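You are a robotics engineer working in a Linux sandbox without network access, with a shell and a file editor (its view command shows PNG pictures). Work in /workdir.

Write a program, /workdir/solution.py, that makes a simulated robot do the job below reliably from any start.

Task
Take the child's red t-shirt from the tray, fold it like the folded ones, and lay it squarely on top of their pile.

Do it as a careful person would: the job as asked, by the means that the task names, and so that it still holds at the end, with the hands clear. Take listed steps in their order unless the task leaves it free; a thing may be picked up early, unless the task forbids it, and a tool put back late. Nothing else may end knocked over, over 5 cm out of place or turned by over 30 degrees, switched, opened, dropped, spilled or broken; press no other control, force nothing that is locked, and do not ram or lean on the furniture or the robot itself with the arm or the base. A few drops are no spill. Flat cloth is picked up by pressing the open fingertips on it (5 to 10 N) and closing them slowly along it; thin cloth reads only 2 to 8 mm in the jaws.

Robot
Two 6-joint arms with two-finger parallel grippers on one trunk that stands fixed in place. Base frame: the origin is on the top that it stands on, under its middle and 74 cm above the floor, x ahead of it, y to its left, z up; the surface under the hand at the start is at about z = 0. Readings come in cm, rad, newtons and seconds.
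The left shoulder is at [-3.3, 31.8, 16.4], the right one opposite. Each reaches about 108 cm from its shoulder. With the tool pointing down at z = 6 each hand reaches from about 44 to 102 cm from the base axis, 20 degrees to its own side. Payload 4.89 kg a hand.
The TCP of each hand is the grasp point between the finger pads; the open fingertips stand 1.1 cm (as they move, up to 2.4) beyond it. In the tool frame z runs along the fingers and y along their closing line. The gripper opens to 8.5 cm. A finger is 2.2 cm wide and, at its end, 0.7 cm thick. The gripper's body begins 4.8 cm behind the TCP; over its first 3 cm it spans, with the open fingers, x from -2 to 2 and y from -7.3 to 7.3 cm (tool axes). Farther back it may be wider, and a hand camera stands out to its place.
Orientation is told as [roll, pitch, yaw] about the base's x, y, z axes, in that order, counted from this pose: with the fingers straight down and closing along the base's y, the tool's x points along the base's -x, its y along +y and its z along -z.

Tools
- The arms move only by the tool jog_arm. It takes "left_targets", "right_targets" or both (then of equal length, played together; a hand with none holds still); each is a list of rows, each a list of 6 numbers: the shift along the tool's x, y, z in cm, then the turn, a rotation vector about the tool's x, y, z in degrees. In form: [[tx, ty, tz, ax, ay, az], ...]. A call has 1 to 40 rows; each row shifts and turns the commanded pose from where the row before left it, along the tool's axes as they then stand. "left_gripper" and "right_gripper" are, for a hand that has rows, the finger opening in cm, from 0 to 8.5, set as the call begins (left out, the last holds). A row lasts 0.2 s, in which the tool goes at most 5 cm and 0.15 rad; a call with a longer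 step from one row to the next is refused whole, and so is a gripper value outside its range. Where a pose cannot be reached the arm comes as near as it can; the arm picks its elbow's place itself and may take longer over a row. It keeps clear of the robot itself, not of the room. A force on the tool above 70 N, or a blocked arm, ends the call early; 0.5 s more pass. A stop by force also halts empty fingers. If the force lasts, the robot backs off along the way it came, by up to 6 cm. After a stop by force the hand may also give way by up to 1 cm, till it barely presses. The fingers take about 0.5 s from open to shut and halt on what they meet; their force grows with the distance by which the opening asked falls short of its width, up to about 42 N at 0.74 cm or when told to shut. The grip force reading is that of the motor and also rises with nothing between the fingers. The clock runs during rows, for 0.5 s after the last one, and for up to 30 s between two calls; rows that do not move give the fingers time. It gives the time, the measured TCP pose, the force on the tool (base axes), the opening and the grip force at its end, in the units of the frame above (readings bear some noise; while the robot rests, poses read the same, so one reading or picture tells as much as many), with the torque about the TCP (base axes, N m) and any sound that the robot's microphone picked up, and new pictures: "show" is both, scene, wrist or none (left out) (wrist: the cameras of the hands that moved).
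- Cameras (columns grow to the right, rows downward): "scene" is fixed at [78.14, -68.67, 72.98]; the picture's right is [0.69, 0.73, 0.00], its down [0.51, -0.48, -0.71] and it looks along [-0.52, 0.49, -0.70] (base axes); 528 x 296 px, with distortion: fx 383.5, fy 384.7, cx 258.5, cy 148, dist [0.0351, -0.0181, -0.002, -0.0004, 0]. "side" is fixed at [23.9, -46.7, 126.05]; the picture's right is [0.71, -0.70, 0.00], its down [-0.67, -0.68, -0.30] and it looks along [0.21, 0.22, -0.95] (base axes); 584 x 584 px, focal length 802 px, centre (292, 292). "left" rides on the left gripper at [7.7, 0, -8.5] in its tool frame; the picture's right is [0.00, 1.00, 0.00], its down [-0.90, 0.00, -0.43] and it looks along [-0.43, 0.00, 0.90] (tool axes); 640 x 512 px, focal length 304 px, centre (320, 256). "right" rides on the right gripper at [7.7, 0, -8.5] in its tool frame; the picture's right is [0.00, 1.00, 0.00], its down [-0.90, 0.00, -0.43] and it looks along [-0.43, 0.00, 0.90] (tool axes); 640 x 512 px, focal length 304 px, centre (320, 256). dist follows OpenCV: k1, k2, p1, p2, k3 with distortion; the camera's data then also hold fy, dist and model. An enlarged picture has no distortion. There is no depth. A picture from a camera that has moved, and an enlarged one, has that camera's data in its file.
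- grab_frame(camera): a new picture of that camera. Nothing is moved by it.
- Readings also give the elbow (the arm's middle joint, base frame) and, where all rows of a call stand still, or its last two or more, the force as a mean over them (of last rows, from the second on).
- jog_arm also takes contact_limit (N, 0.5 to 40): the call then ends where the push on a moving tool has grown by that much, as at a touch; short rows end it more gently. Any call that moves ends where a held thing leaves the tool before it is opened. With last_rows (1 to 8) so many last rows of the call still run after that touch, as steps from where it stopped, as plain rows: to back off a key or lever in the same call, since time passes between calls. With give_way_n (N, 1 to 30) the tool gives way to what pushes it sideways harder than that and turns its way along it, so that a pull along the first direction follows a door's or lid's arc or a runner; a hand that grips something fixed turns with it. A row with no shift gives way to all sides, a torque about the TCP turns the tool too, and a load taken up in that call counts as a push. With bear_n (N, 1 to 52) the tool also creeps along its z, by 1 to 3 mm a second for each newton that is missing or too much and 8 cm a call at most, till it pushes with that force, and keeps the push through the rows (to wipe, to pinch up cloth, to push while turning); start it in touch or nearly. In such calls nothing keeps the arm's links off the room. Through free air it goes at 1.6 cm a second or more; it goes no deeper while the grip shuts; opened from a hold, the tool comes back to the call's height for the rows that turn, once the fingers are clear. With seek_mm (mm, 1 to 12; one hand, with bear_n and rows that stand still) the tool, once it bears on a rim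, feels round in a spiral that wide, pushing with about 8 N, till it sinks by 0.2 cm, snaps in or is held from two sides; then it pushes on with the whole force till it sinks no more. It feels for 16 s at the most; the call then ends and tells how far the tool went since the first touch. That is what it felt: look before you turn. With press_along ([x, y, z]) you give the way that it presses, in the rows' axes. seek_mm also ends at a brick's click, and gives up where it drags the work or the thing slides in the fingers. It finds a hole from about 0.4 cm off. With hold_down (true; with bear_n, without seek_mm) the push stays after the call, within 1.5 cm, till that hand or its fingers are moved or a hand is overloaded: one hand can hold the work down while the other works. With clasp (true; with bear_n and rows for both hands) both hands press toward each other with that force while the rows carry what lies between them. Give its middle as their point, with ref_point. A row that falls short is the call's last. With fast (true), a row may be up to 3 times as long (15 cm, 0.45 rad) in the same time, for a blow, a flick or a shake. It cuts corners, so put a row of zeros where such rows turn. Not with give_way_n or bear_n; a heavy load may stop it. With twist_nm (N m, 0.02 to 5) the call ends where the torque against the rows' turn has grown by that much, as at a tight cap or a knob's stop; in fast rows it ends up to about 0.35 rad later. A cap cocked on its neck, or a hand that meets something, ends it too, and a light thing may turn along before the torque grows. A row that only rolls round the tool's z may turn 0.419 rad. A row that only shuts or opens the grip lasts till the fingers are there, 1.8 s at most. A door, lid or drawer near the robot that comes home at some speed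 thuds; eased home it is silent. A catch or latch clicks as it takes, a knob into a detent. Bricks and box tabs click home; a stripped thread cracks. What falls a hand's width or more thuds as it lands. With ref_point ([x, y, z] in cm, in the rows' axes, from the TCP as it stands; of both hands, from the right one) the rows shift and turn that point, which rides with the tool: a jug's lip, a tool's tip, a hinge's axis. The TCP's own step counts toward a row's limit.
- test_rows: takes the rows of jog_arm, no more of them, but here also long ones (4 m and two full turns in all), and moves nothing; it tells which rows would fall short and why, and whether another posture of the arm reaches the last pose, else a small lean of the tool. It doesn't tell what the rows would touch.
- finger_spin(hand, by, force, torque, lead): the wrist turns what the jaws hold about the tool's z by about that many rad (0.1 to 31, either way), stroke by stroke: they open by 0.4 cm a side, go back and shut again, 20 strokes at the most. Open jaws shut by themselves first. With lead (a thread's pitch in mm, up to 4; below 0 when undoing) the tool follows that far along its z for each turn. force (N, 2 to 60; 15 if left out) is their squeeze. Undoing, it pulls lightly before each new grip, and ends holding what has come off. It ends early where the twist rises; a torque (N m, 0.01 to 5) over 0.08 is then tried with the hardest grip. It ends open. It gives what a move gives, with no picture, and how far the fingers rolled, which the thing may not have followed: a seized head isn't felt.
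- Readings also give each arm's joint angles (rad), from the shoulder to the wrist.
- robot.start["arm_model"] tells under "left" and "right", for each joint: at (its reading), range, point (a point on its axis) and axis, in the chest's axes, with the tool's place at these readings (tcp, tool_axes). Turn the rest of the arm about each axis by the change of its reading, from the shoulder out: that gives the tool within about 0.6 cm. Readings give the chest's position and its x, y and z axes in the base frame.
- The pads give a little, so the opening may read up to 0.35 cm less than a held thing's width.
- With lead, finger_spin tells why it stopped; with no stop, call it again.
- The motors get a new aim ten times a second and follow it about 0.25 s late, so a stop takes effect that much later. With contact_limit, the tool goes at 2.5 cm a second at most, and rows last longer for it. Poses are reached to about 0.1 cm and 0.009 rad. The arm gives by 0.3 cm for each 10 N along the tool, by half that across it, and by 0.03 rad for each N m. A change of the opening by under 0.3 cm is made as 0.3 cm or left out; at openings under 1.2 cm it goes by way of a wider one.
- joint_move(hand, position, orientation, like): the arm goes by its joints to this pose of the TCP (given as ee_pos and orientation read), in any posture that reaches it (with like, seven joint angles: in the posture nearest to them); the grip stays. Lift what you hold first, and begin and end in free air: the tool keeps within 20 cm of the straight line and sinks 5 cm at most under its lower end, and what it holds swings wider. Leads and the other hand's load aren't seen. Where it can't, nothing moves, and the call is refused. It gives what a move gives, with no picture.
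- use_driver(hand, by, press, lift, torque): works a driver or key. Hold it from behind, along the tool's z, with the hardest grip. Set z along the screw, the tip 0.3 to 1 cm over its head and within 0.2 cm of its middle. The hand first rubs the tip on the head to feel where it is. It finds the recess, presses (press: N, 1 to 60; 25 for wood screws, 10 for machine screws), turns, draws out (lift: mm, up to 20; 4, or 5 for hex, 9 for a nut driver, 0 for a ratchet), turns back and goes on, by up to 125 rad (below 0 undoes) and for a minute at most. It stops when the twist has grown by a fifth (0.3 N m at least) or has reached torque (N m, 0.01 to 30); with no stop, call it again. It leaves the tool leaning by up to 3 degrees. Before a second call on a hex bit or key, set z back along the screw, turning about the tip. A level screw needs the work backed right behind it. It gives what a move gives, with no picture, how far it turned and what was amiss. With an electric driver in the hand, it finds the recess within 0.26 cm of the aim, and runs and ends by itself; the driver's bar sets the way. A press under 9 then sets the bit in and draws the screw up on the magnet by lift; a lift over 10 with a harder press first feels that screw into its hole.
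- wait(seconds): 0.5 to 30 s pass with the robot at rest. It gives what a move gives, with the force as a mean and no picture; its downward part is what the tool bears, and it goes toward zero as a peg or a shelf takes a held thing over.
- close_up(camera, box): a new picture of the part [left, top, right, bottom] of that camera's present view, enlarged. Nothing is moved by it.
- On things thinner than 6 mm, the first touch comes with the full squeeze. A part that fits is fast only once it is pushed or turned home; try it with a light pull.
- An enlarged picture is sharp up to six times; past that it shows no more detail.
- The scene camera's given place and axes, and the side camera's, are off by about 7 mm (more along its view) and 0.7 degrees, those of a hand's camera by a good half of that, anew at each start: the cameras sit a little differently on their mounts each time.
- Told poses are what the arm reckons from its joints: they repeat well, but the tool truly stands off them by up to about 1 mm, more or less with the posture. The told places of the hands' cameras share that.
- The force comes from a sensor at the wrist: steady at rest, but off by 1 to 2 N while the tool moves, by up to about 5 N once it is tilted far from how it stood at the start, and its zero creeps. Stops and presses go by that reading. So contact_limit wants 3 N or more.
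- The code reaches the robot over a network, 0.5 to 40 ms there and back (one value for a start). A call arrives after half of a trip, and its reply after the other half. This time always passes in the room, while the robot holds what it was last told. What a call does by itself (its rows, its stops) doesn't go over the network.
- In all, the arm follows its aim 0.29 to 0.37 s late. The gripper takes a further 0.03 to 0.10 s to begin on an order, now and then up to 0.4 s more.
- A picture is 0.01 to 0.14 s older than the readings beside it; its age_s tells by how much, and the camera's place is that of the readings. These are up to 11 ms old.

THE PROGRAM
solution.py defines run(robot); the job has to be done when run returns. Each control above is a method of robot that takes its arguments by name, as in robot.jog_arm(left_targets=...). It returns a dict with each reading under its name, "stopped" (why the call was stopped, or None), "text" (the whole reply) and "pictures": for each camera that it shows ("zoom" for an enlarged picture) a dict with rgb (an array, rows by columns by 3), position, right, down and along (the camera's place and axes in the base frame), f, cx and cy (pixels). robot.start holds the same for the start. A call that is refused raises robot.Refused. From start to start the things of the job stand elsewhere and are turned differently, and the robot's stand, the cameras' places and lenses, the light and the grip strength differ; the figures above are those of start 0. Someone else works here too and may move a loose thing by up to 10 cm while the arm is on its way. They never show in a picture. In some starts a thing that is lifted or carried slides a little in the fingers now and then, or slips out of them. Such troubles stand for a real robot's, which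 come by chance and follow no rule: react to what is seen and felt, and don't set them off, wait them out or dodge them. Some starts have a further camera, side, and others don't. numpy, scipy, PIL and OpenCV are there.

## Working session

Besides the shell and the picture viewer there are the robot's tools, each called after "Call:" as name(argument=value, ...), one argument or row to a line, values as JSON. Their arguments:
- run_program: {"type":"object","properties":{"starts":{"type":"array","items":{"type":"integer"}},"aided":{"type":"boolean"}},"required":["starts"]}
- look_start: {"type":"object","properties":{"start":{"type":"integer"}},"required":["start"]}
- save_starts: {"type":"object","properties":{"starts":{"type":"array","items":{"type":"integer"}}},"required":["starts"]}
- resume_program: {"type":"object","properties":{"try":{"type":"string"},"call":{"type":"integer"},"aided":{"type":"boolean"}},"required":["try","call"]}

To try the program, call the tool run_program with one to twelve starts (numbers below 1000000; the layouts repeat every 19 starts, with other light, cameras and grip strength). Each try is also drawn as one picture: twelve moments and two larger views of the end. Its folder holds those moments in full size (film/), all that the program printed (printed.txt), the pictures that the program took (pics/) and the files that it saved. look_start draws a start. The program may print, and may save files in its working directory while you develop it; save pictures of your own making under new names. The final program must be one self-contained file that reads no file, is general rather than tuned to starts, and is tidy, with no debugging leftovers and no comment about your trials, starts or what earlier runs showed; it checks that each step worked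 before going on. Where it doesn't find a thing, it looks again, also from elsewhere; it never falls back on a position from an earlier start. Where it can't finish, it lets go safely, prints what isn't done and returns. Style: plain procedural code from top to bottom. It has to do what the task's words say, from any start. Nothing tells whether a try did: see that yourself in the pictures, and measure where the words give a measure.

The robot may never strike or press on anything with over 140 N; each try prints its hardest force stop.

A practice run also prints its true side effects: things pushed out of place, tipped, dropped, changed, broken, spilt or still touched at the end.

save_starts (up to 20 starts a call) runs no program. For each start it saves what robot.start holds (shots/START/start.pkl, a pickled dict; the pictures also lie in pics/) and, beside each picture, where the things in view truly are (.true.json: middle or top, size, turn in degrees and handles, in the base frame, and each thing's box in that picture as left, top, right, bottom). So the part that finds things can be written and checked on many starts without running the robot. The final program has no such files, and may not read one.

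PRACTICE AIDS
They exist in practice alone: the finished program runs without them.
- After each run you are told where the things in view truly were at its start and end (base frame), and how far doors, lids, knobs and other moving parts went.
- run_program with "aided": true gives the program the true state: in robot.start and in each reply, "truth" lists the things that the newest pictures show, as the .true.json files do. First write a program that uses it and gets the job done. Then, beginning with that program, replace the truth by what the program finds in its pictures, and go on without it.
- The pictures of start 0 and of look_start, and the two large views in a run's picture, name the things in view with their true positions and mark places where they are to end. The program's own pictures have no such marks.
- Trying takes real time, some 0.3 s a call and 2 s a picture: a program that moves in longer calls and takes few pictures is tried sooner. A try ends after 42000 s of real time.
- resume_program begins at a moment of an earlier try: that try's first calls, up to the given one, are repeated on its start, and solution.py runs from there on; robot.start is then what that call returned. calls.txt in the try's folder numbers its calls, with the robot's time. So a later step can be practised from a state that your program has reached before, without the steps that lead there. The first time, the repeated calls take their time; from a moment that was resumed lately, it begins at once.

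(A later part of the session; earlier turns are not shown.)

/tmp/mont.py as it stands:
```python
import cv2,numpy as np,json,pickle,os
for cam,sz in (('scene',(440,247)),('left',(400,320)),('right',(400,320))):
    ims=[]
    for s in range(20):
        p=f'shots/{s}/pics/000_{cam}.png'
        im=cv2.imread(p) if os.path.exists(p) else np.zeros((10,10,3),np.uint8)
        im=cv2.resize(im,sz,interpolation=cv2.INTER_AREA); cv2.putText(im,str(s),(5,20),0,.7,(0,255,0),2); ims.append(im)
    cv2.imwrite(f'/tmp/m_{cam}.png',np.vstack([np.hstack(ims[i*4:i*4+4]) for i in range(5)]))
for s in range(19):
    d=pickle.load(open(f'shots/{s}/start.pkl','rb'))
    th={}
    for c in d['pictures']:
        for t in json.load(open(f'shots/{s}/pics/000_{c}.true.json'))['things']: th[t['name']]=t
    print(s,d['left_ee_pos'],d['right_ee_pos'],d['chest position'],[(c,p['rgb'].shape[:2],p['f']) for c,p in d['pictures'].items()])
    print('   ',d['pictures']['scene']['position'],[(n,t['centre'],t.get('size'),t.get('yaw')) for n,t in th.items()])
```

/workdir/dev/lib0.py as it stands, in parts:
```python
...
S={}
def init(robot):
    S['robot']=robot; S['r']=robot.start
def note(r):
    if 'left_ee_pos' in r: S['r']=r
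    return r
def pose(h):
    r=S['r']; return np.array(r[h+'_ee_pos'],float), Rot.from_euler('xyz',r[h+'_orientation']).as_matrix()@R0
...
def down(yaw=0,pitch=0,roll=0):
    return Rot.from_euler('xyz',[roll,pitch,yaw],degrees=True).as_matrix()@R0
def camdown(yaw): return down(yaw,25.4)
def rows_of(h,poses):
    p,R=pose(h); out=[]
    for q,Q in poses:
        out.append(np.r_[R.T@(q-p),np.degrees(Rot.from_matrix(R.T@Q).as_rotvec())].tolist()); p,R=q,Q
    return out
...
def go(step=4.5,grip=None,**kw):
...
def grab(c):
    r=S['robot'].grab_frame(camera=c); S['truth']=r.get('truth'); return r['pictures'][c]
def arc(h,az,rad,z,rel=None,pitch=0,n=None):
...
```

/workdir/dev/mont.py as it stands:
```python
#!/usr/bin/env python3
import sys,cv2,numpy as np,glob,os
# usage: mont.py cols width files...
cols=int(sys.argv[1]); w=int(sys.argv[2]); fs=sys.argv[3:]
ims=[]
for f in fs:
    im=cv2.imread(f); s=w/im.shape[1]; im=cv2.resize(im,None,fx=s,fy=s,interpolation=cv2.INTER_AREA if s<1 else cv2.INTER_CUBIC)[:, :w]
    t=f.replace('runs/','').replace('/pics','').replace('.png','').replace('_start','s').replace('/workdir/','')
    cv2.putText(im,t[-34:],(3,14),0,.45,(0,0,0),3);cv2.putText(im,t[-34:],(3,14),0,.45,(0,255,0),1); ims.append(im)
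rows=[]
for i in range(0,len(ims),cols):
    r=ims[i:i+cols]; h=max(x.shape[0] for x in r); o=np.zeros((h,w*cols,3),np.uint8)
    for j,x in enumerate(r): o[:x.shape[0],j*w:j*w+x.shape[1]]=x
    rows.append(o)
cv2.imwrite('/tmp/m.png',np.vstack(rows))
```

View /tmp/m.png

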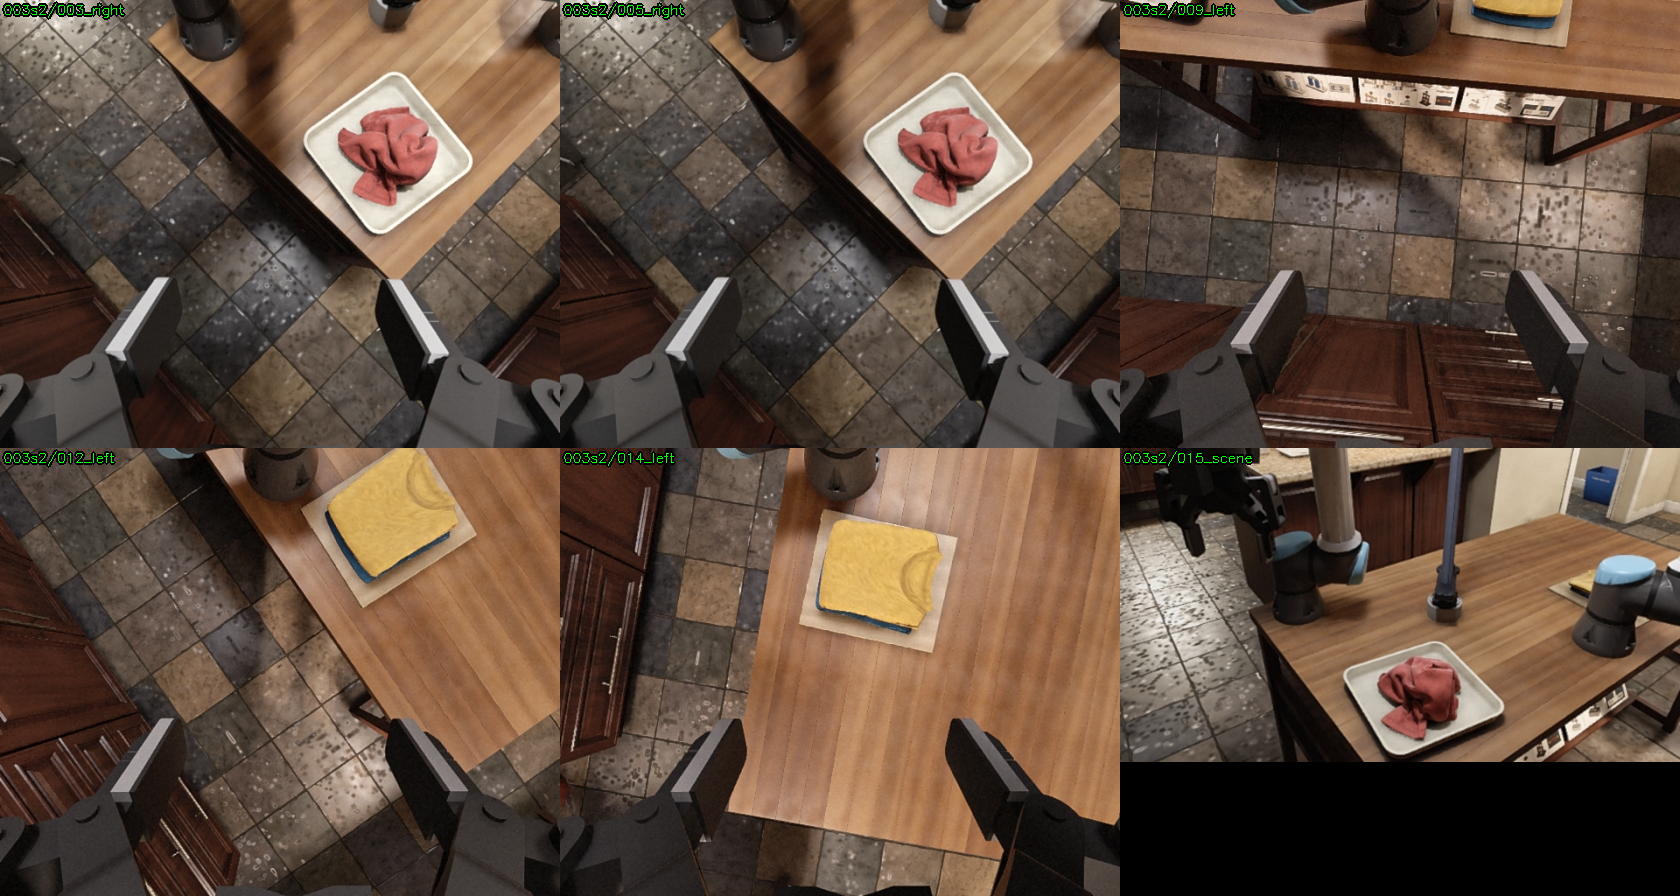

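```bash
cd /workdir; cat >> dev/lib0.py <<'E'
def look(h,xy,height,yaw=0):
    R=camdown(yaw); c=np.r_[xy[0],xy[1],height]
    return c-R@np.array([7.7,0,-8.5]),R
def zoom(c,box):
    r=S['robot'].close_up(camera=c,box=box); return r['pictures']['zoom']
def shirt():
    t=S['r'].get('truth') or []
    for x in t:
        if 'red' in x['name']: return x
def still(hs,n=3,grip=None,**kw):
    a={h+'_targets':[[0]*6]*n for h in hs}
    if grip is not None: a.update({h+'_gripper':grip for h in hs})
    return note(S['robot'].jog_arm(**a,**kw))
def say(*hs):
    r=S['r']; print(r['time_s'],*[(h[0],r[h+'_ee_pos'],r[h+'_opening'],r[h+'_finger_force'],r[h+'_force']) for h in hs],round(time.time()-S.setdefault('t0',time.time())))
E
cat > solution.py <<'E'
import sys; sys.path.insert(0,'/workdir/dev')
from lib0 import *
def run(robot):
    init(robot); say()
    go(left=look('left',(54,40),35),right=look('right',(54.5,-38.5),32))
    grab('left'); print(S['truth']); grab('right')
    zoom('left',[160,128,480,384]); zoom('right',[160,128,480,384])
    go(left=((50,35,35),down(0)),right=((55,-38,20),down(0)))
    go(right=((55,-38,4),down(0)),step=2); say('right')
    still(['right'],4,0); say('right')
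    go(right=((55,-38,55),down(0)),step=3); say('right'); print(shirt())
    grab('scene')
    go(right=((55,-5,55),down(0)),step=3); say('right')
    grab('scene'); print(S['truth'])
    go(left=((55,45,35),down(90,50))); say('left')
    grab('left')
E
```

```text
(no output)
```

Call:
run_program(
  starts=[0],
  aided=true,
)

```text
start 0: the program ran to its end; ended at 22 s after 14 calls; force stops 0; side effects: wash tee is still touched; picture: runs/004_start0/film.png
truly, at the start (base frame, cm): small red t-shirt middle [54.9, -38.4, 3.9], its own corners (two of the hem, then the upper outer ends) [[59.6, -38.5, 0.7], [55.6, -37.2, 0.5], [51.5, -30.5, 0.5], [55.4, -48.7, 0.5]], the middle of its top edge [49.5, -38.9, 1.1], 20% lying open; wash tray middle [54.5, -38.9, 1.6], turned 81.0 degrees
truly, at the end (base frame, cm): small red t-shirt middle [54.7, -5.3, 51.1], its own corners (two of the hem, then the upper outer ends) [[60.3, -4.9, 51.2], [55.7, -4.9, 51.0], [47.2, -3.9, 39.6], [54.4, -6.4, 41.2]], the middle of its top edge [50.4, -6.0, 49.9], 14% lying open; folded t-shirt middle [53.0, 36.0, 3.9], turned 82.0 degrees; folded t-shirt middle [53.3, 37.5, 1.8], turned 80.0 degrees; linen board middle [53.2, 36.5, 0.4], turned 81.0 degrees
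0.0 0
[{'name': 'small red t-shirt', 'centre': [54.9, -38.4, 3.9], 'corners': [[44.1, -41.9, 0.5], [57.4, -49.6, 0.6], [63.8, -37.1, 0.6], [50.8, -27.4, 1.5]], 'top_z': 12.1, 'own_corners': [[59.6, -38.5, 0.7], [55.6, -37.2, 0.5], [51.5, -30.5, 0.5], [55.4, -48.7, 0.5]], 'lies_open': 0.2, 'neck': [49.5, -38.9, 1.1]}, {'name': 'wash tray', 'centre': [54.5, -38.9, 1.6], 'size': [26.5, 26.5, 3.2], 'yaw': 81.0, 'tilt': 0, 'foot_top_z': [0.0, 3.2]}, {'name': 'folded t-shirt', 'centre': [53.0, 36.0, 3.9], 'size': [18.9, 22.9, 2.1], 'yaw': 82.0, 'tilt': 0, 'foot_top_z': [2.9, 5.0]}, {'name': 'folded t-shirt', 'centre': [53.3, 37.5, 1.8], 'size': [18.9, 22.9, 2.1], 'yaw': 80.0, 'tilt': 0, 'foot_top_z': [0.6, 3.0]}, {'name': 'linen board', 'centre': [53.2, 36.5, 0.4], 'size': [24.0, 28.0, 0.8], 'yaw': 81.0, 'tilt': 0, 'foot_top_z': [0.0, 0.8]}]
7.3 ('r', [55.02, -37.98, 4.08], 8.5, 0.5, [0.0, 0.5, 1.2]) 23
11.6 ('r', [55.06, -37.99, 4.27], 1.57, 40.9, [-0.1, 0.1, 7.7]) 120
15.7 ('r', [55.13, -38.18, 54.66], 1.57, 39.7, [0.0, 0.1, -0.8]) 214
{'name': 'small red t-shirt', 'centre': [54.8, -38.5, 50.7], 'corners': [[46.2, -34.1, 39.7], [46.0, -43.3, 49.4], [63.7, -41.6, 52.6], [61.7, -34.3, 49.8]], 'top_z': 57.6, 'own_corners': [[60.4, -38.1, 50.8], [55.8, -38.1, 50.7], [47.3, -37.0, 39.3], [54.6, -39.5, 40.8]], 'lies_open': 0.14, 'neck': [50.5, -39.3, 49.6]}
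18.8 ('r', [55.04, -4.91, 54.97], 1.5, 39.0, [0.2, -0.6, -1.7]) 295
[{'name': 'small red t-shirt', 'centre': [54.7, -5.3, 51.1], 'corners': [[46.3, -1.6, 39.8], [45.9, -10.2, 49.7], [63.6, -8.3, 53.0], [61.6, -1.1, 50.0]], 'top_z': 57.9, 'own_corners': [[60.3, -4.9, 51.1], [55.7, -4.8, 51.0], [47.3, -4.4, 39.5], [54.4, -6.7, 41.2]], 'lies_open': 0.14, 'neck': [50.4, -6.0, 49.9]}, {'name': 'folded t-shirt', 'centre': [53.0, 36.0, 3.9], 'size': [18.9, 22.9, 2.1], 'yaw': 82.0, 'tilt': 0, 'foot_top_z': [2.9, 5.0]}, {'name': 'folded t-shirt', 'centre': [53.3, 37.5, 1.8], 'size': [18.9, 22.9, 2.1], 'yaw': 80.0, 'tilt': 0, 'foot_top_z': [0.6, 3.0]}, {'name': 'linen board', 'centre': [53.2, 36.5, 0.4], 'size': [24.0, 28.0, 0.8], 'yaw': 81.0, 'tilt': 0, 'foot_top_z': [0.0, 0.8]}]
22.0 ('l', [55.06, 45.0, 35.06], 8.5, 0.1, [1.0, -1.8, 0.3]) 365
```

```bash
cd /workdir; dev/mont.py 3 640 $(ls runs/004_start0/pics/*.png | grep -v 000_)
```

```text
(no output)
```

View /tmp/m.png

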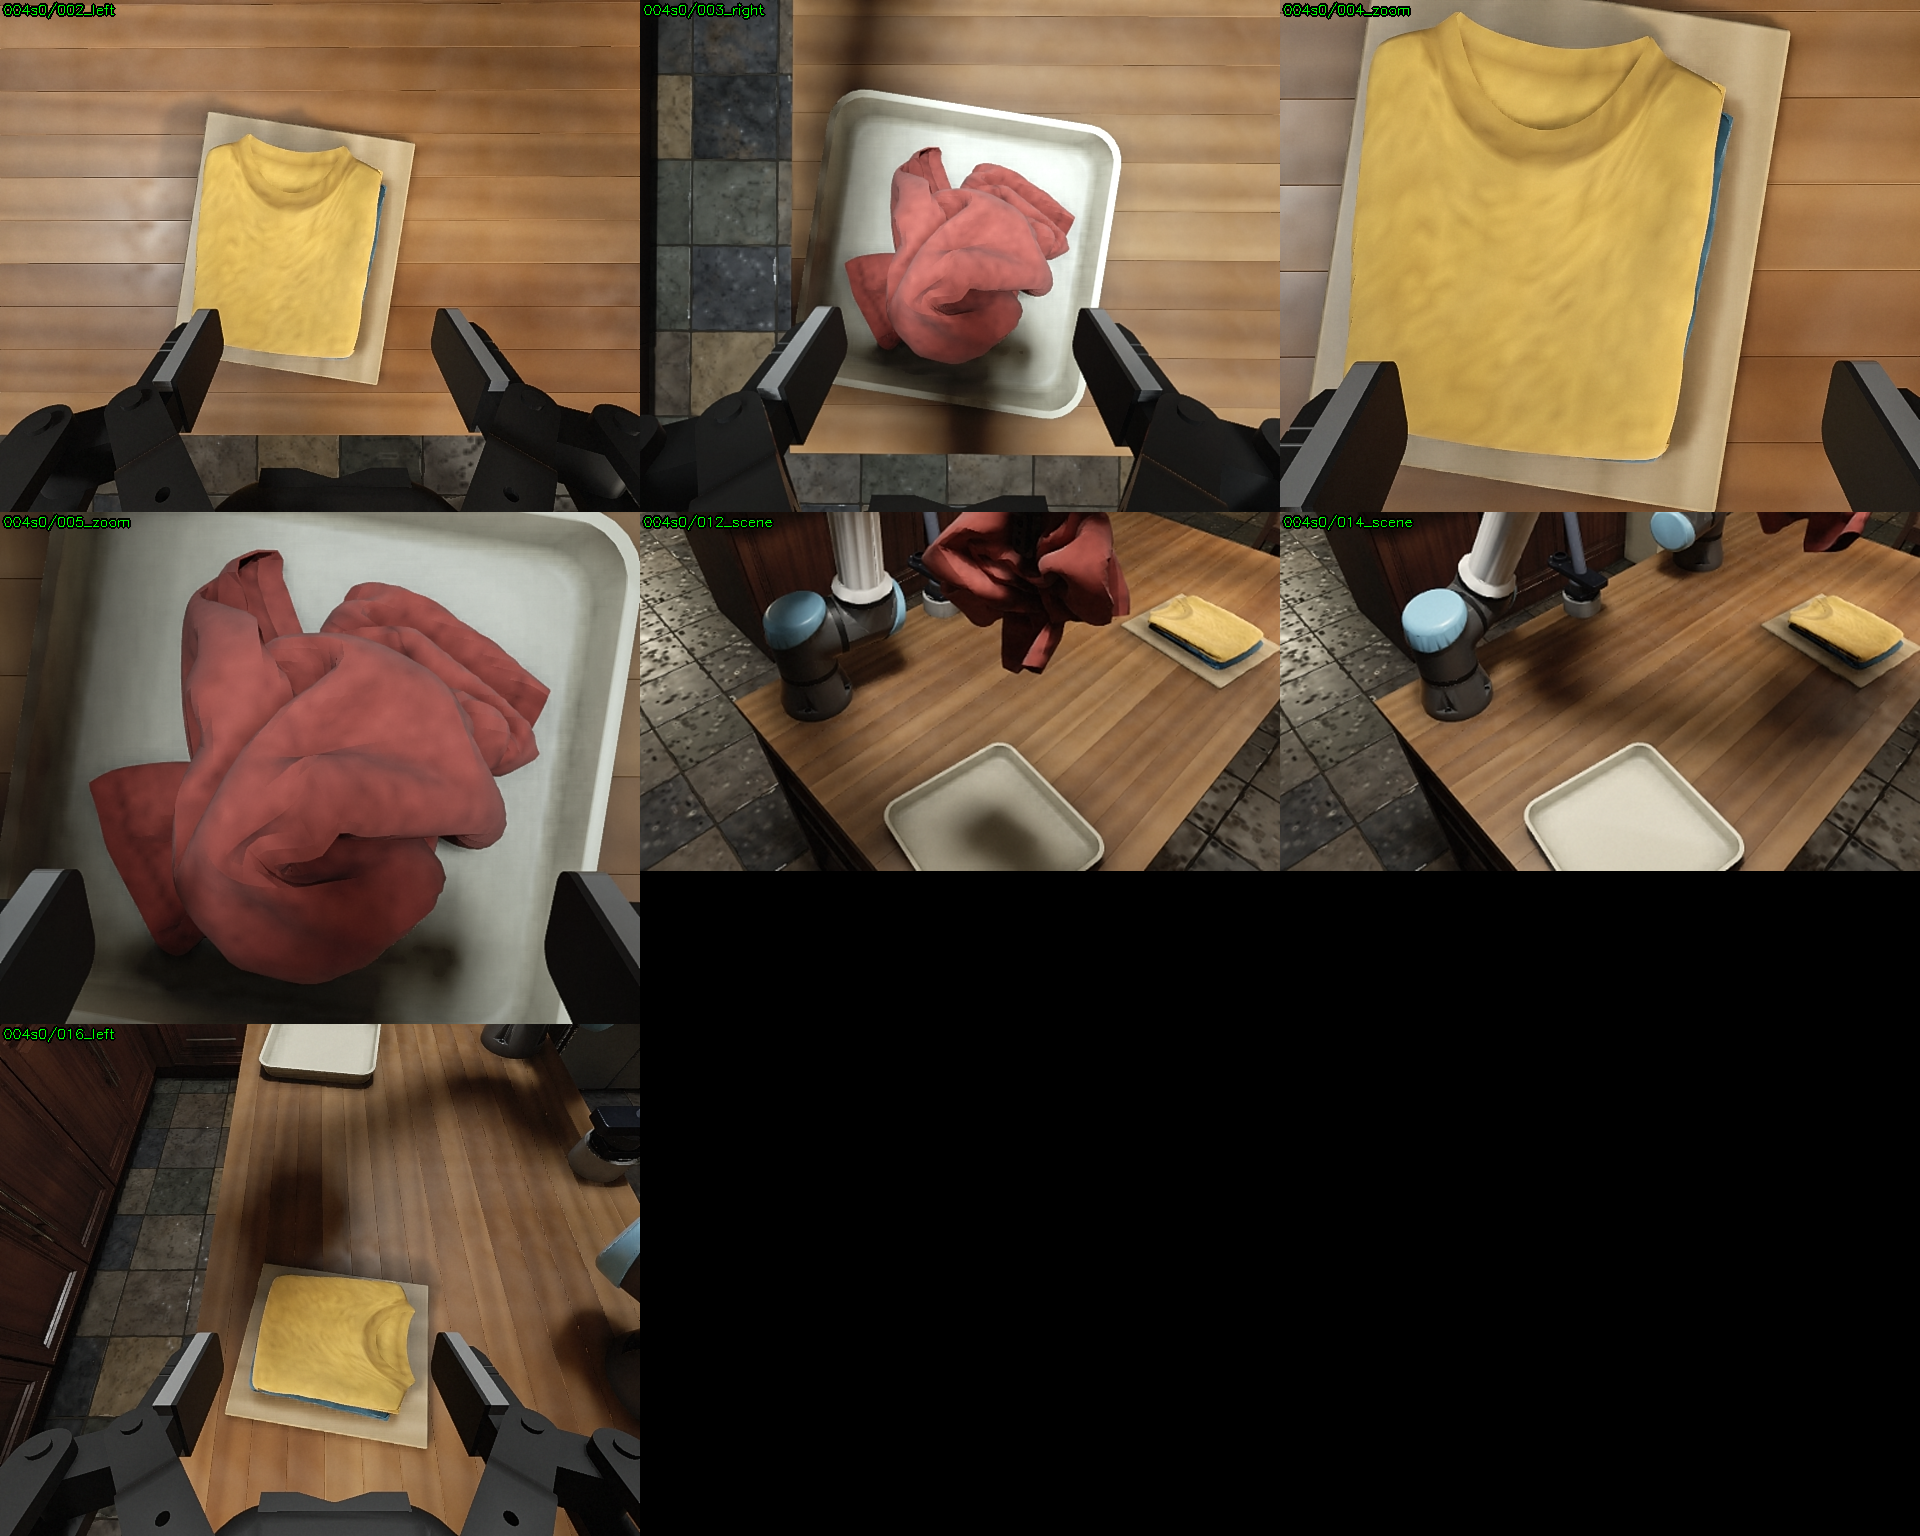

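```bash
cd /workdir; cat > solution.py <<'E'
import sys; sys.path.insert(0,'/workdir/dev')
from lib0 import *
import os
def run(robot):
    init(robot); t0=time.time(); out=[]
    def shot(c):
        p=grab(c); out.append((c,{k:v for k,v in p.items() if k!='rgb'},S['truth']))
    go(left=((50,10,48),down(0)),right=((50,-40,48),down(0)))
    go(left=arc('left',-25,42,52,rel=0,pitch=15,n=4),right=arc('right',10,42,52,rel=0,pitch=15,n=4))
    shot('left'); shot('right')
    go(left=arc('left',140,42,52,rel=40,pitch=15,n=10),right=arc('right',-150,42,52,rel=-60,pitch=15,n=10))
    shot('left'); shot('right')
    pickle.dump(out,open('survey.pkl','wb'))
    print('wall',t0%10000,time.time()%10000,os.getcwd())
E
```

```text
(no output)
```

Call:
run_program(
  starts=[2,3,5,6,7,8,11,13,14,16,18],
  aided=true,
)

```text
start 2: the program ran to its end; ended at 10 s after 7 calls; force stops 0; side effects: none; picture: runs/005_start2/film.png
truly, at the start (base frame, cm): small red t-shirt middle [35.9, -2.0, 3.9], its own corners (two of the hem, then the upper outer ends) [[39.2, 1.2, 0.7], [35.5, -0.7, 0.5], [27.9, 1.0, 0.5], [43.6, -9.0, 0.5]], the middle of its top edge [32.4, -6.4, 1.1], 21% lying open; wash tray middle [36.0, -2.8, 1.6], turned 127.0 degrees
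truly, at the end (base frame, cm): small red t-shirt middle [35.9, -2.0, 3.9], its own corners (two of the hem, then the upper outer ends) [[39.2, 1.2, 0.7], [35.5, -0.7, 0.5], [27.9, 1.0, 0.5], [43.6, -9.0, 0.5]], the middle of its top edge [32.4, -6.4, 1.1], 21% lying open
short right 3.1 ['right hand out of reach, approached as far as the arm can: row 30 (row 30: joint 1 at its end (1 is at the shoulder); short by 3.4 cm and 0.105 rad)']
wall 3412.5079593658447 3426.4604845046997 /workdir/runs/005_start2

start 3: the program ran to its end; ended at 11 s after 7 calls; force stops 0; side effects: none; picture: runs/005_start3/film.png
truly, at the start (base frame, cm): small red t-shirt middle [40.3, -1.0, 3.9], its own corners (two of the hem, then the upper outer ends) [[43.7, 2.1, 0.7], [40.0, 0.3, 0.5], [32.3, 2.1, 0.5], [47.8, -8.2, 0.5]], the middle of its top edge [36.8, -5.3, 1.1], 21% lying open; wash tray middle [40.3, -1.8, 1.6], turned 126.0 degrees
truly, at the end (base frame, cm): small red t-shirt middle [40.3, -1.0, 3.9], its own corners (two of the hem, then the upper outer ends) [[43.7, 2.1, 0.7], [40.0, 0.3, 0.5], [32.3, 2.1, 0.5], [47.8, -8.2, 0.5]], the middle of its top edge [36.8, -5.3, 1.1], 21% lying open
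short right 3.1 ['right hand out of reach, approached as far as the arm can: row 30 (row 30: joint 1 at its end (1 is at the shoulder); short by 2.9 cm and 0.087 rad)']
wall 3413.4285044670105 3429.227217912674 /workdir/runs/005_start3

start 5: the program ran to its end; ended at 10 s after 7 calls; force stops 0; side effects: none; picture: runs/005_start5/film.png
truly, at the start (base frame, cm): small red t-shirt middle [66.8, -28.7, 3.9], its own corners (two of the hem, then the upper outer ends) [[69.9, -25.3, 0.7], [66.4, -27.4, 0.5], [58.6, -26.2, 0.5], [74.9, -35.2, 0.5]], the middle of its top edge [63.7, -33.2, 1.1], 21% lying open; folded t-shirt middle [21.0, 15.4, 3.9], turned 155.0 degrees; folded t-shirt middle [20.4, 15.7, 1.8], turned 153.0 degrees; linen board middle [20.6, 15.7, 0.4], turned 154.0 degrees; wash tray middle [66.9, -29.4, 1.6], turned 130.0 degrees
truly, at the end (base frame, cm): small red t-shirt middle [66.8, -28.7, 3.9], its own corners (two of the hem, then the upper outer ends) [[69.9, -25.3, 0.7], [66.4, -27.4, 0.5], [58.6, -26.2, 0.5], [74.9, -35.2, 0.5]], the middle of its top edge [63.7, -33.2, 1.1], 21% lying open
short right 2.9 ['right hand out of reach, approached as far as the arm can: row 30 (row 30: joint 1 at its end (1 is at the shoulder); short by 3.1 cm and 0.105 rad)']
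wall 3410.052775621414 3425.997406721115 /workdir/runs/005_start5

start 6: the program ran to its end; ended at 10 s after 7 calls; force stops 0; side effects: none; picture: runs/005_start6/film.png
truly, at the start (base frame, cm): small red t-shirt middle [35.6, -1.0, 3.9], its own corners (two of the hem, then the upper outer ends) [[38.4, 2.6, 0.7], [35.0, 0.2, 0.5], [27.2, 0.9, 0.5], [44.1, -6.9, 0.5]], the middle of its top edge [32.7, -5.8, 1.1], 20% lying open; wash tray middle [35.7, -1.8, 1.6], turned 135.0 degrees
truly, at the end (base frame, cm): small red t-shirt middle [35.6, -1.0, 3.9], its own corners (two of the hem, then the upper outer ends) [[38.4, 2.6, 0.7], [35.0, 0.2, 0.5], [27.2, 0.9, 0.5], [44.1, -6.9, 0.5]], the middle of its top edge [32.7, -5.8, 1.1], 20% lying open
short right 3.0 ['right hand out of reach, approached as far as the arm can: row 30 (row 30: joint 1 at its end (1 is at the shoulder); short by 3.4 cm and 0.105 rad)']
wall 3413.635432958603 3427.6844158172607 /workdir/runs/005_start6

start 7: the program ran to its end; ended at 10 s after 7 calls; force stops 0; side effects: none; picture: runs/005_start7/film.png
truly, at the start (base frame, cm): small red t-shirt middle [37.9, 0.0, 3.9], its own corners (two of the hem, then the upper outer ends) [[40.3, 4.0, 0.7], [37.2, 1.1, 0.5], [29.4, 0.7, 0.5], [47.2, -4.7, 0.5]], the middle of its top edge [35.8, -5.1, 1.1], 21% lying open; wash tray middle [38.2, -0.7, 1.6], turned 142.0 degrees
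truly, at the end (base frame, cm): small red t-shirt middle [37.9, 0.0, 3.9], its own corners (two of the hem, then the upper outer ends) [[40.3, 4.0, 0.7], [37.2, 1.1, 0.5], [29.4, 0.7, 0.5], [47.2, -4.7, 0.5]], the middle of its top edge [35.8, -5.1, 1.1], 21% lying open
short right 3.2 ['right hand out of reach, approached as far as the arm can: row 30 (row 30: joint 1 at its end (1 is at the shoulder); short by 3.3 cm and 0.105 rad)']
wall 3439.7886848449707 3451.5323305130005 /workdir/runs/005_start7

start 8: the program ran to its end; ended at 10 s after 7 calls; force stops 0; side effects: none; picture: runs/005_start8/film.png
truly, at the start (base frame, cm): small red t-shirt middle [68.3, -27.9, 3.9], its own corners (two of the hem, then the upper outer ends) [[71.6, -24.6, 0.7], [67.9, -26.6, 0.5], [60.2, -24.9, 0.5], [76.1, -34.8, 0.5]], the middle of its top edge [64.9, -32.2, 1.1], 20% lying open; wash tray middle [68.4, -28.6, 1.6], turned 127.0 degrees
truly, at the end (base frame, cm): small red t-shirt middle [68.3, -27.9, 3.9], its own corners (two of the hem, then the upper outer ends) [[71.6, -24.6, 0.7], [67.9, -26.6, 0.5], [60.2, -24.9, 0.5], [76.1, -34.8, 0.5]], the middle of its top edge [64.9, -32.2, 1.1], 20% lying open
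short right 3.2 ['right hand out of reach, approached as far as the arm can: row 30 (row 30: joint 1 at its end (1 is at the shoulder); short by 3.0 cm and 0.105 rad)']
wall 3412.8024940490723 3427.433571577072 /workdir/runs/005_start8

start 11: the program ran to its end; ended at 11 s after 7 calls; force stops 0; side effects: none; picture: runs/005_start11/film.png
truly, at the start (base frame, cm): small red t-shirt middle [31.3, 0.3, 3.9], its own corners (two of the hem, then the upper outer ends) [[34.9, 3.3, 0.7], [31.1, 1.6, 0.5], [23.5, 3.9, 0.5], [38.5, -7.2, 0.5]], the middle of its top edge [27.6, -3.7, 1.1], 20% lying open; wash tray middle [31.3, -0.4, 1.6], turned 122.0 degrees
truly, at the end (base frame, cm): small red t-shirt middle [31.3, 0.3, 3.9], its own corners (two of the hem, then the upper outer ends) [[34.9, 3.3, 0.7], [31.1, 1.6, 0.5], [23.5, 3.9, 0.5], [38.5, -7.2, 0.5]], the middle of its top edge [27.6, -3.7, 1.1], 20% lying open
short right 3.1 ['right hand out of reach, approached as far as the arm can: row 30 (row 30: joint 1 at its end (1 is at the shoulder); short by 3.1 cm and 0.105 rad)']
wall 3439.4709227085114 3452.6895077228546 /workdir/runs/005_start11

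start 13: the program ran to its end; ended at 10 s after 7 calls; force stops 0; side effects: none; picture: runs/005_start13/film.png
truly, at the start (base frame, cm): small red t-shirt middle [37.1, -2.6, 3.9], its own corners (two of the hem, then the upper outer ends) [[40.7, 0.4, 0.7], [36.9, -1.3, 0.5], [29.3, 0.9, 0.5], [44.4, -10.0, 0.5]], the middle of its top edge [33.5, -6.7, 1.1], 21% lying open; wash tray middle [37.2, -3.4, 1.6], turned 123.0 degrees
truly, at the end (base frame, cm): small red t-shirt middle [37.1, -2.6, 3.9], its own corners (two of the hem, then the upper outer ends) [[40.7, 0.4, 0.7], [36.9, -1.3, 0.5], [29.3, 0.9, 0.5], [44.4, -10.0, 0.5]], the middle of its top edge [33.5, -6.7, 1.1], 21% lying open
short right 3.1 ['right hand out of reach, approached as far as the arm can: row 30 (row 30: joint 1 at its end (1 is at the shoulder); short by 3.3 cm and 0.105 rad)']
wall 3438.7920751571655 3450.574770450592 /workdir/runs/005_start13

start 14: the program ran to its end; ended at 10 s after 7 calls; force stops 0; side effects: none; picture: runs/005_start14/film.png
truly, at the start (base frame, cm): small red t-shirt middle [28.4, 0.5, 3.9], its own corners (two of the hem, then the upper outer ends) [[30.2, 4.7, 0.7], [27.6, 1.5, 0.5], [19.8, 0.1, 0.5], [38.2, -2.9, 0.5]], the middle of its top edge [27.0, -4.9, 1.1], 21% lying open; wash tray middle [28.8, -0.2, 1.6], turned 150.0 degrees
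truly, at the end (base frame, cm): small red t-shirt middle [28.4, 0.5, 3.9], its own corners (two of the hem, then the upper outer ends) [[30.2, 4.7, 0.7], [27.6, 1.5, 0.5], [19.8, 0.1, 0.5], [38.2, -2.9, 0.5]], the middle of its top edge [27.0, -4.9, 1.1], 21% lying open
short right 3.0 ['right hand out of reach, approached as far as the arm can: row 30 (row 30: joint 1 at its end (1 is at the shoulder); short by 3.1 cm and 0.105 rad)']
wall 3435.7494823932648 3447.9246923923492 /workdir/runs/005_start14

start 16: the program ran to its end; ended at 10 s after 7 calls; force stops 0; side effects: none; picture: runs/005_start16/film.png
truly, at the start (base frame, cm): small red t-shirt middle [32.5, -1.0, 3.9], its own corners (two of the hem, then the upper outer ends) [[34.4, 3.2, 0.7], [31.7, 0.0, 0.5], [23.9, -1.1, 0.5], [42.2, -4.8, 0.5]], the middle of its top edge [30.9, -6.3, 1.1], 20% lying open; wash tray middle [32.8, -1.7, 1.6], turned 148.0 degrees
truly, at the end (base frame, cm): small red t-shirt middle [32.5, -1.0, 3.9], its own corners (two of the hem, then the upper outer ends) [[34.4, 3.2, 0.7], [31.7, 0.0, 0.5], [23.9, -1.1, 0.5], [42.2, -4.8, 0.5]], the middle of its top edge [30.9, -6.3, 1.1], 20% lying open
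short right 3.0 ['right hand out of reach, approached as far as the arm can: row 30 (row 30: joint 1 at its end (1 is at the shoulder); short by 2.8 cm and 0.087 rad)']
wall 3438.453670978546 3449.8152651786804 /workdir/runs/005_start16

start 18: the program ran to its end; ended at 10 s after 7 calls; force stops 0; side effects: none; picture: runs/005_start18/film.png
truly, at the start (base frame, cm): small red t-shirt middle [59.2, -20.6, 3.9], its own corners (two of the hem, then the upper outer ends) [[62.9, -17.8, 0.7], [59.1, -19.3, 0.5], [51.6, -16.7, 0.5], [66.1, -28.4, 0.5]], the middle of its top edge [55.3, -24.5, 1.1], 20% lying open; wash tray middle [59.2, -21.4, 1.6], turned 120.0 degrees
truly, at the end (base frame, cm): small red t-shirt middle [59.2, -20.6, 3.9], its own corners (two of the hem, then the upper outer ends) [[62.9, -17.8, 0.7], [59.1, -19.3, 0.5], [51.6, -16.7, 0.5], [66.1, -28.4, 0.5]], the middle of its top edge [55.3, -24.5, 1.1], 20% lying open
short right 3.1 ['right hand out of reach, approached as far as the arm can: row 30 (row 30: joint 1 at its end (1 is at the shoulder); short by 3.3 cm and 0.105 rad)']
wall 3412.034954071045 3426.180431842804 /workdir/runs/005_start18
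```

```bash
cd /workdir; cat > /tmp/o.py <<'E'
import cv2,numpy as np,json,pickle,glob
def proj(p,P):
    d=P-np.array(p['position']); x=d@p['right'];y=d@p['down'];z=d@p['along']
    z=np.where(z>1,z,np.nan)
    return x/z*p['f']+p['cx'], y/z*p.get('fy',p['f'])+p['cy']
ims=[]
for s in [2,3,6,7,11,13,14,16,5,8,18,-1]:
    N=440
    im=np.zeros((N,N,3),np.uint8)
    if s>=0:
        xs=100-np.arange(N)*.5; ys=110-np.arange(N)*.5
        P=np.stack(np.broadcast_arrays(xs[:,None],ys[None,:],0.),-1)
        best=np.full((N,N),1e9)
        for f in sorted(glob.glob(f'runs/005_start{s}/pics/*.png')):
            if '000_' in f: continue
            p=json.load(open(f[:-3]+'json')); u,v=proj(p,P)
            u=np.nan_to_num(u,nan=-1).astype('f4');v=np.nan_to_num(v,nan=-1).astype('f4')
            o=cv2.remap(cv2.imread(f),u,v,1)
            ok=(u>0)&(u<639)&(v>0)&((v<300)|((v<460)&(abs(u-320)<90)))
            d=np.linalg.norm(P-p['position'],axis=-1); ok&=d<best; best[ok]=d[ok]
            im[ok]=o[ok]
        for q in ((6,42),(6,-42),(0,0)): cv2.circle(im,(int((110-q[1])*2),int((100-q[0])*2)),15,(255,255,0),1)
        cv2.putText(im,str(s),(5,20),0,.7,(0,255,0),2)
        th={}
        for c,p,t in pickle.load(open(f'runs/005_start{s}/survey.pkl','rb')):
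            for x in t: th[x['name'],x['centre'][2]]=(x['centre'],x.get('yaw'))
        print(s,[(k[0],v) for k,v in th.items() if 'fold' in k[0] or 'board' in k[0]])
    ims.append(im)
cv2.imwrite(f'/tmp/m.png',np.vstack([np.hstack(ims[i*4:i*4+4]) for i in range(3)]))
E
python3 /tmp/o.py
```

```text
2 []
3 []
6 []
7 []
11 []
13 []
14 []
16 []
5 []
8 []
18 []
```

View /tmp/m.png

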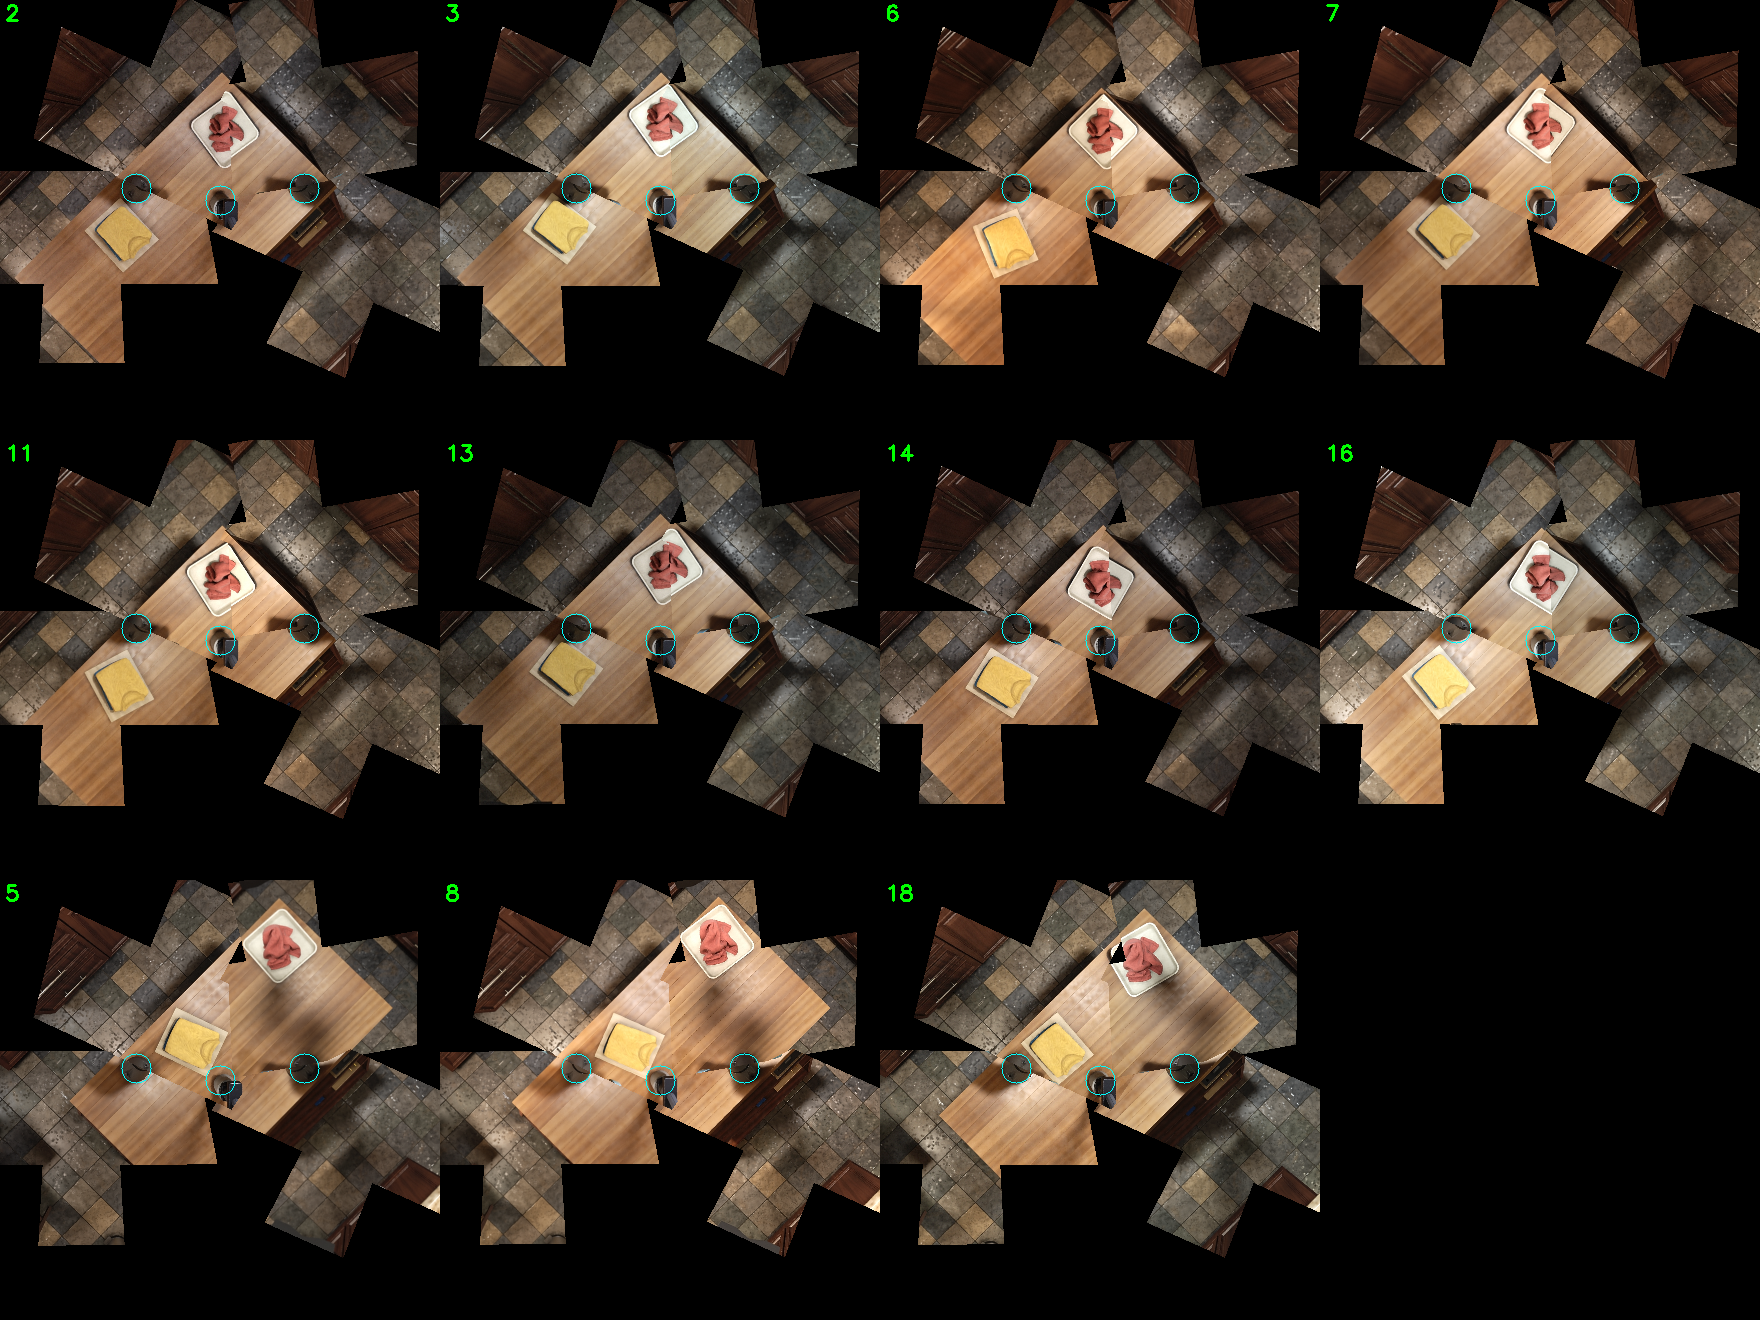

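```bash
cd /workdir; cat >> dev/lib0.py <<'E'
import os
def startno(): return int(os.getcwd().split('start')[-1].split('_')[0])
def thing(n,r=None):
    for x in (r or S['robot'].start)['truth']:
        if n in x['name']: return x
def pinch(opening=4.,force=6,**at):
    hs=list(at)
    go(**{h:(np.array(p)+[0,0,14],R) for h,(p,R) in at.items()},grip=opening)
    go(**{h:(np.array(p)+[0,0,2.8],R) for h,(p,R) in at.items()},step=3); say(*hs)
    still(hs,4,bear_n=force); say(*hs)
    still(hs,1,0,bear_n=force); say(*hs)
def keys():
    t=shirt()
    if t: print('  keys',t['own_corners'],t['neck'],t['lies_open'])
E
cat > solution.py <<'E'
import sys; sys.path.insert(0,'/workdir/dev')
from lib0 import *
def run(robot):
    init(robot); n=startno(); say()
    if n==2: return mast(robot)
    t=thing('tray'); a=t['yaw']-81
    def T(x,y,z=.5): return np.r_[t['centre'][:2],0]+Rot.from_euler('z',a,degrees=True).apply([x-54.5,y+38.9,z])
    A=(T(58.5,-47.8),down(a-75)); B=(T(48.3,-31.3),down(a-30)); C=(T(46.5,-42.3),down(a)); TOP=(T(56,-38,8),down(a))
    side=((50,45,35),down(-90,-50))
    if n==9:
        go(left=((45,-10,25),down(a+30)),right=((55,-50,25),down(a)))
        B=(B[0],down(a+60,0,0)); 
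        pinch(right=A); pinch(left=B)
        go(left=((42,-15,30),down(60)),right=((48,-42,30),down(-60)),step=3); say('left','right'); keys(); grab('side'); grab('scene')
        go(left=((58,17,52),down(60)),right=((58,-17,52),down(-60)),step=3); say('left','right'); keys(); grab('side'); grab('scene')
        for w in (20,22,24,26):
            go(left=((58,w,52),None),right=((58,-w,52),None),step=1); say('left','right'); keys()
            if abs(S['r']['left_force'][1])>3: break
        grab('side'); grab('scene'); grab('left')
        go(left=[((62,w,42),None),((20,w,4),None)],right=[((62,-w,42),None),((20,-w,4),None)],step=3); say('left','right'); keys()
        still(['left','right'],1,4)
        go(left=look('left',(42,10),60),right=((35,-45,40),down(0))); say(); keys(); grab('left'); grab('side')
        go(left=look('left',(42,0),50)); say(); grab('left'); zoom('left',[160,60,480,316])
        return
    go(left=side,right=((50,-40,28),down(0)))
    if n==47:
        go(right=(TOP[0]+[0,0,10],TOP[1]),grip=4); go(right=(TOP[0]+[0,0,1],None),step=2); still(['right'],1,0); say('right')
    else: pinch(right={28:A,66:B,85:C}[n])
    p=pose('right')[0]
    go(right=[((p[0]-4,p[1],45),None),((42,-22,63),down(0))],step=4); say('right'); keys(); grab('left')
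    note(robot.jog_arm(right_targets=[[0,0,8,0,0,0],[0,0,-8,0,0,0]]*3+[[0]*6]*2,fast=True)); say('right'); keys(); grab('left')
    go(right=[((58,-2,52),None),((22,-2,4),None)],step=4); say('right'); keys()
    still(['right'],1,4)
    go(right=look('right',(42,-3),55)); say(); keys(); grab('right'); zoom('right',[160,60,480,316])
    for i in range(4): note(robot.wait(seconds=1)); say()

def mast(robot):
    go(left=((45,42,45),down(0)),right=((50,-42,45),down(0)))
    go(left=((42,30,50),down(-130,-70))); grab('left')
    go(left=((42,30,65),down(-130,-95))); grab('left')
    go(left=((45,42,45),down(0)))
    for z in (10,20,30,40,50,60,66):
        p,R=pose('right')
        rows=rows_of('right',[(np.array([36,-20,z]),down(30)),(np.array([20,-6,z]),down(80)),(np.array([0,0,z]),down(90))])
        print(z,robot.test_rows(right_targets=rows)['text'])
    for z in (15,30,45,60,68):
      for rad in (24,28,32,36,40):
        w=arc('right',20,rad,z,rel=0,n=2); 
        b=np.array([6,-42,0]); w+=[(b+[rad*np.cos(t),rad*np.sin(t),z],down(np.degrees(t))) for t in np.radians(np.arange(30,151,10))]
        print(z,rad,robot.test_rows(right_targets=rows_of('right',w))['text'][:170])
E
```

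```text
(no output)
```

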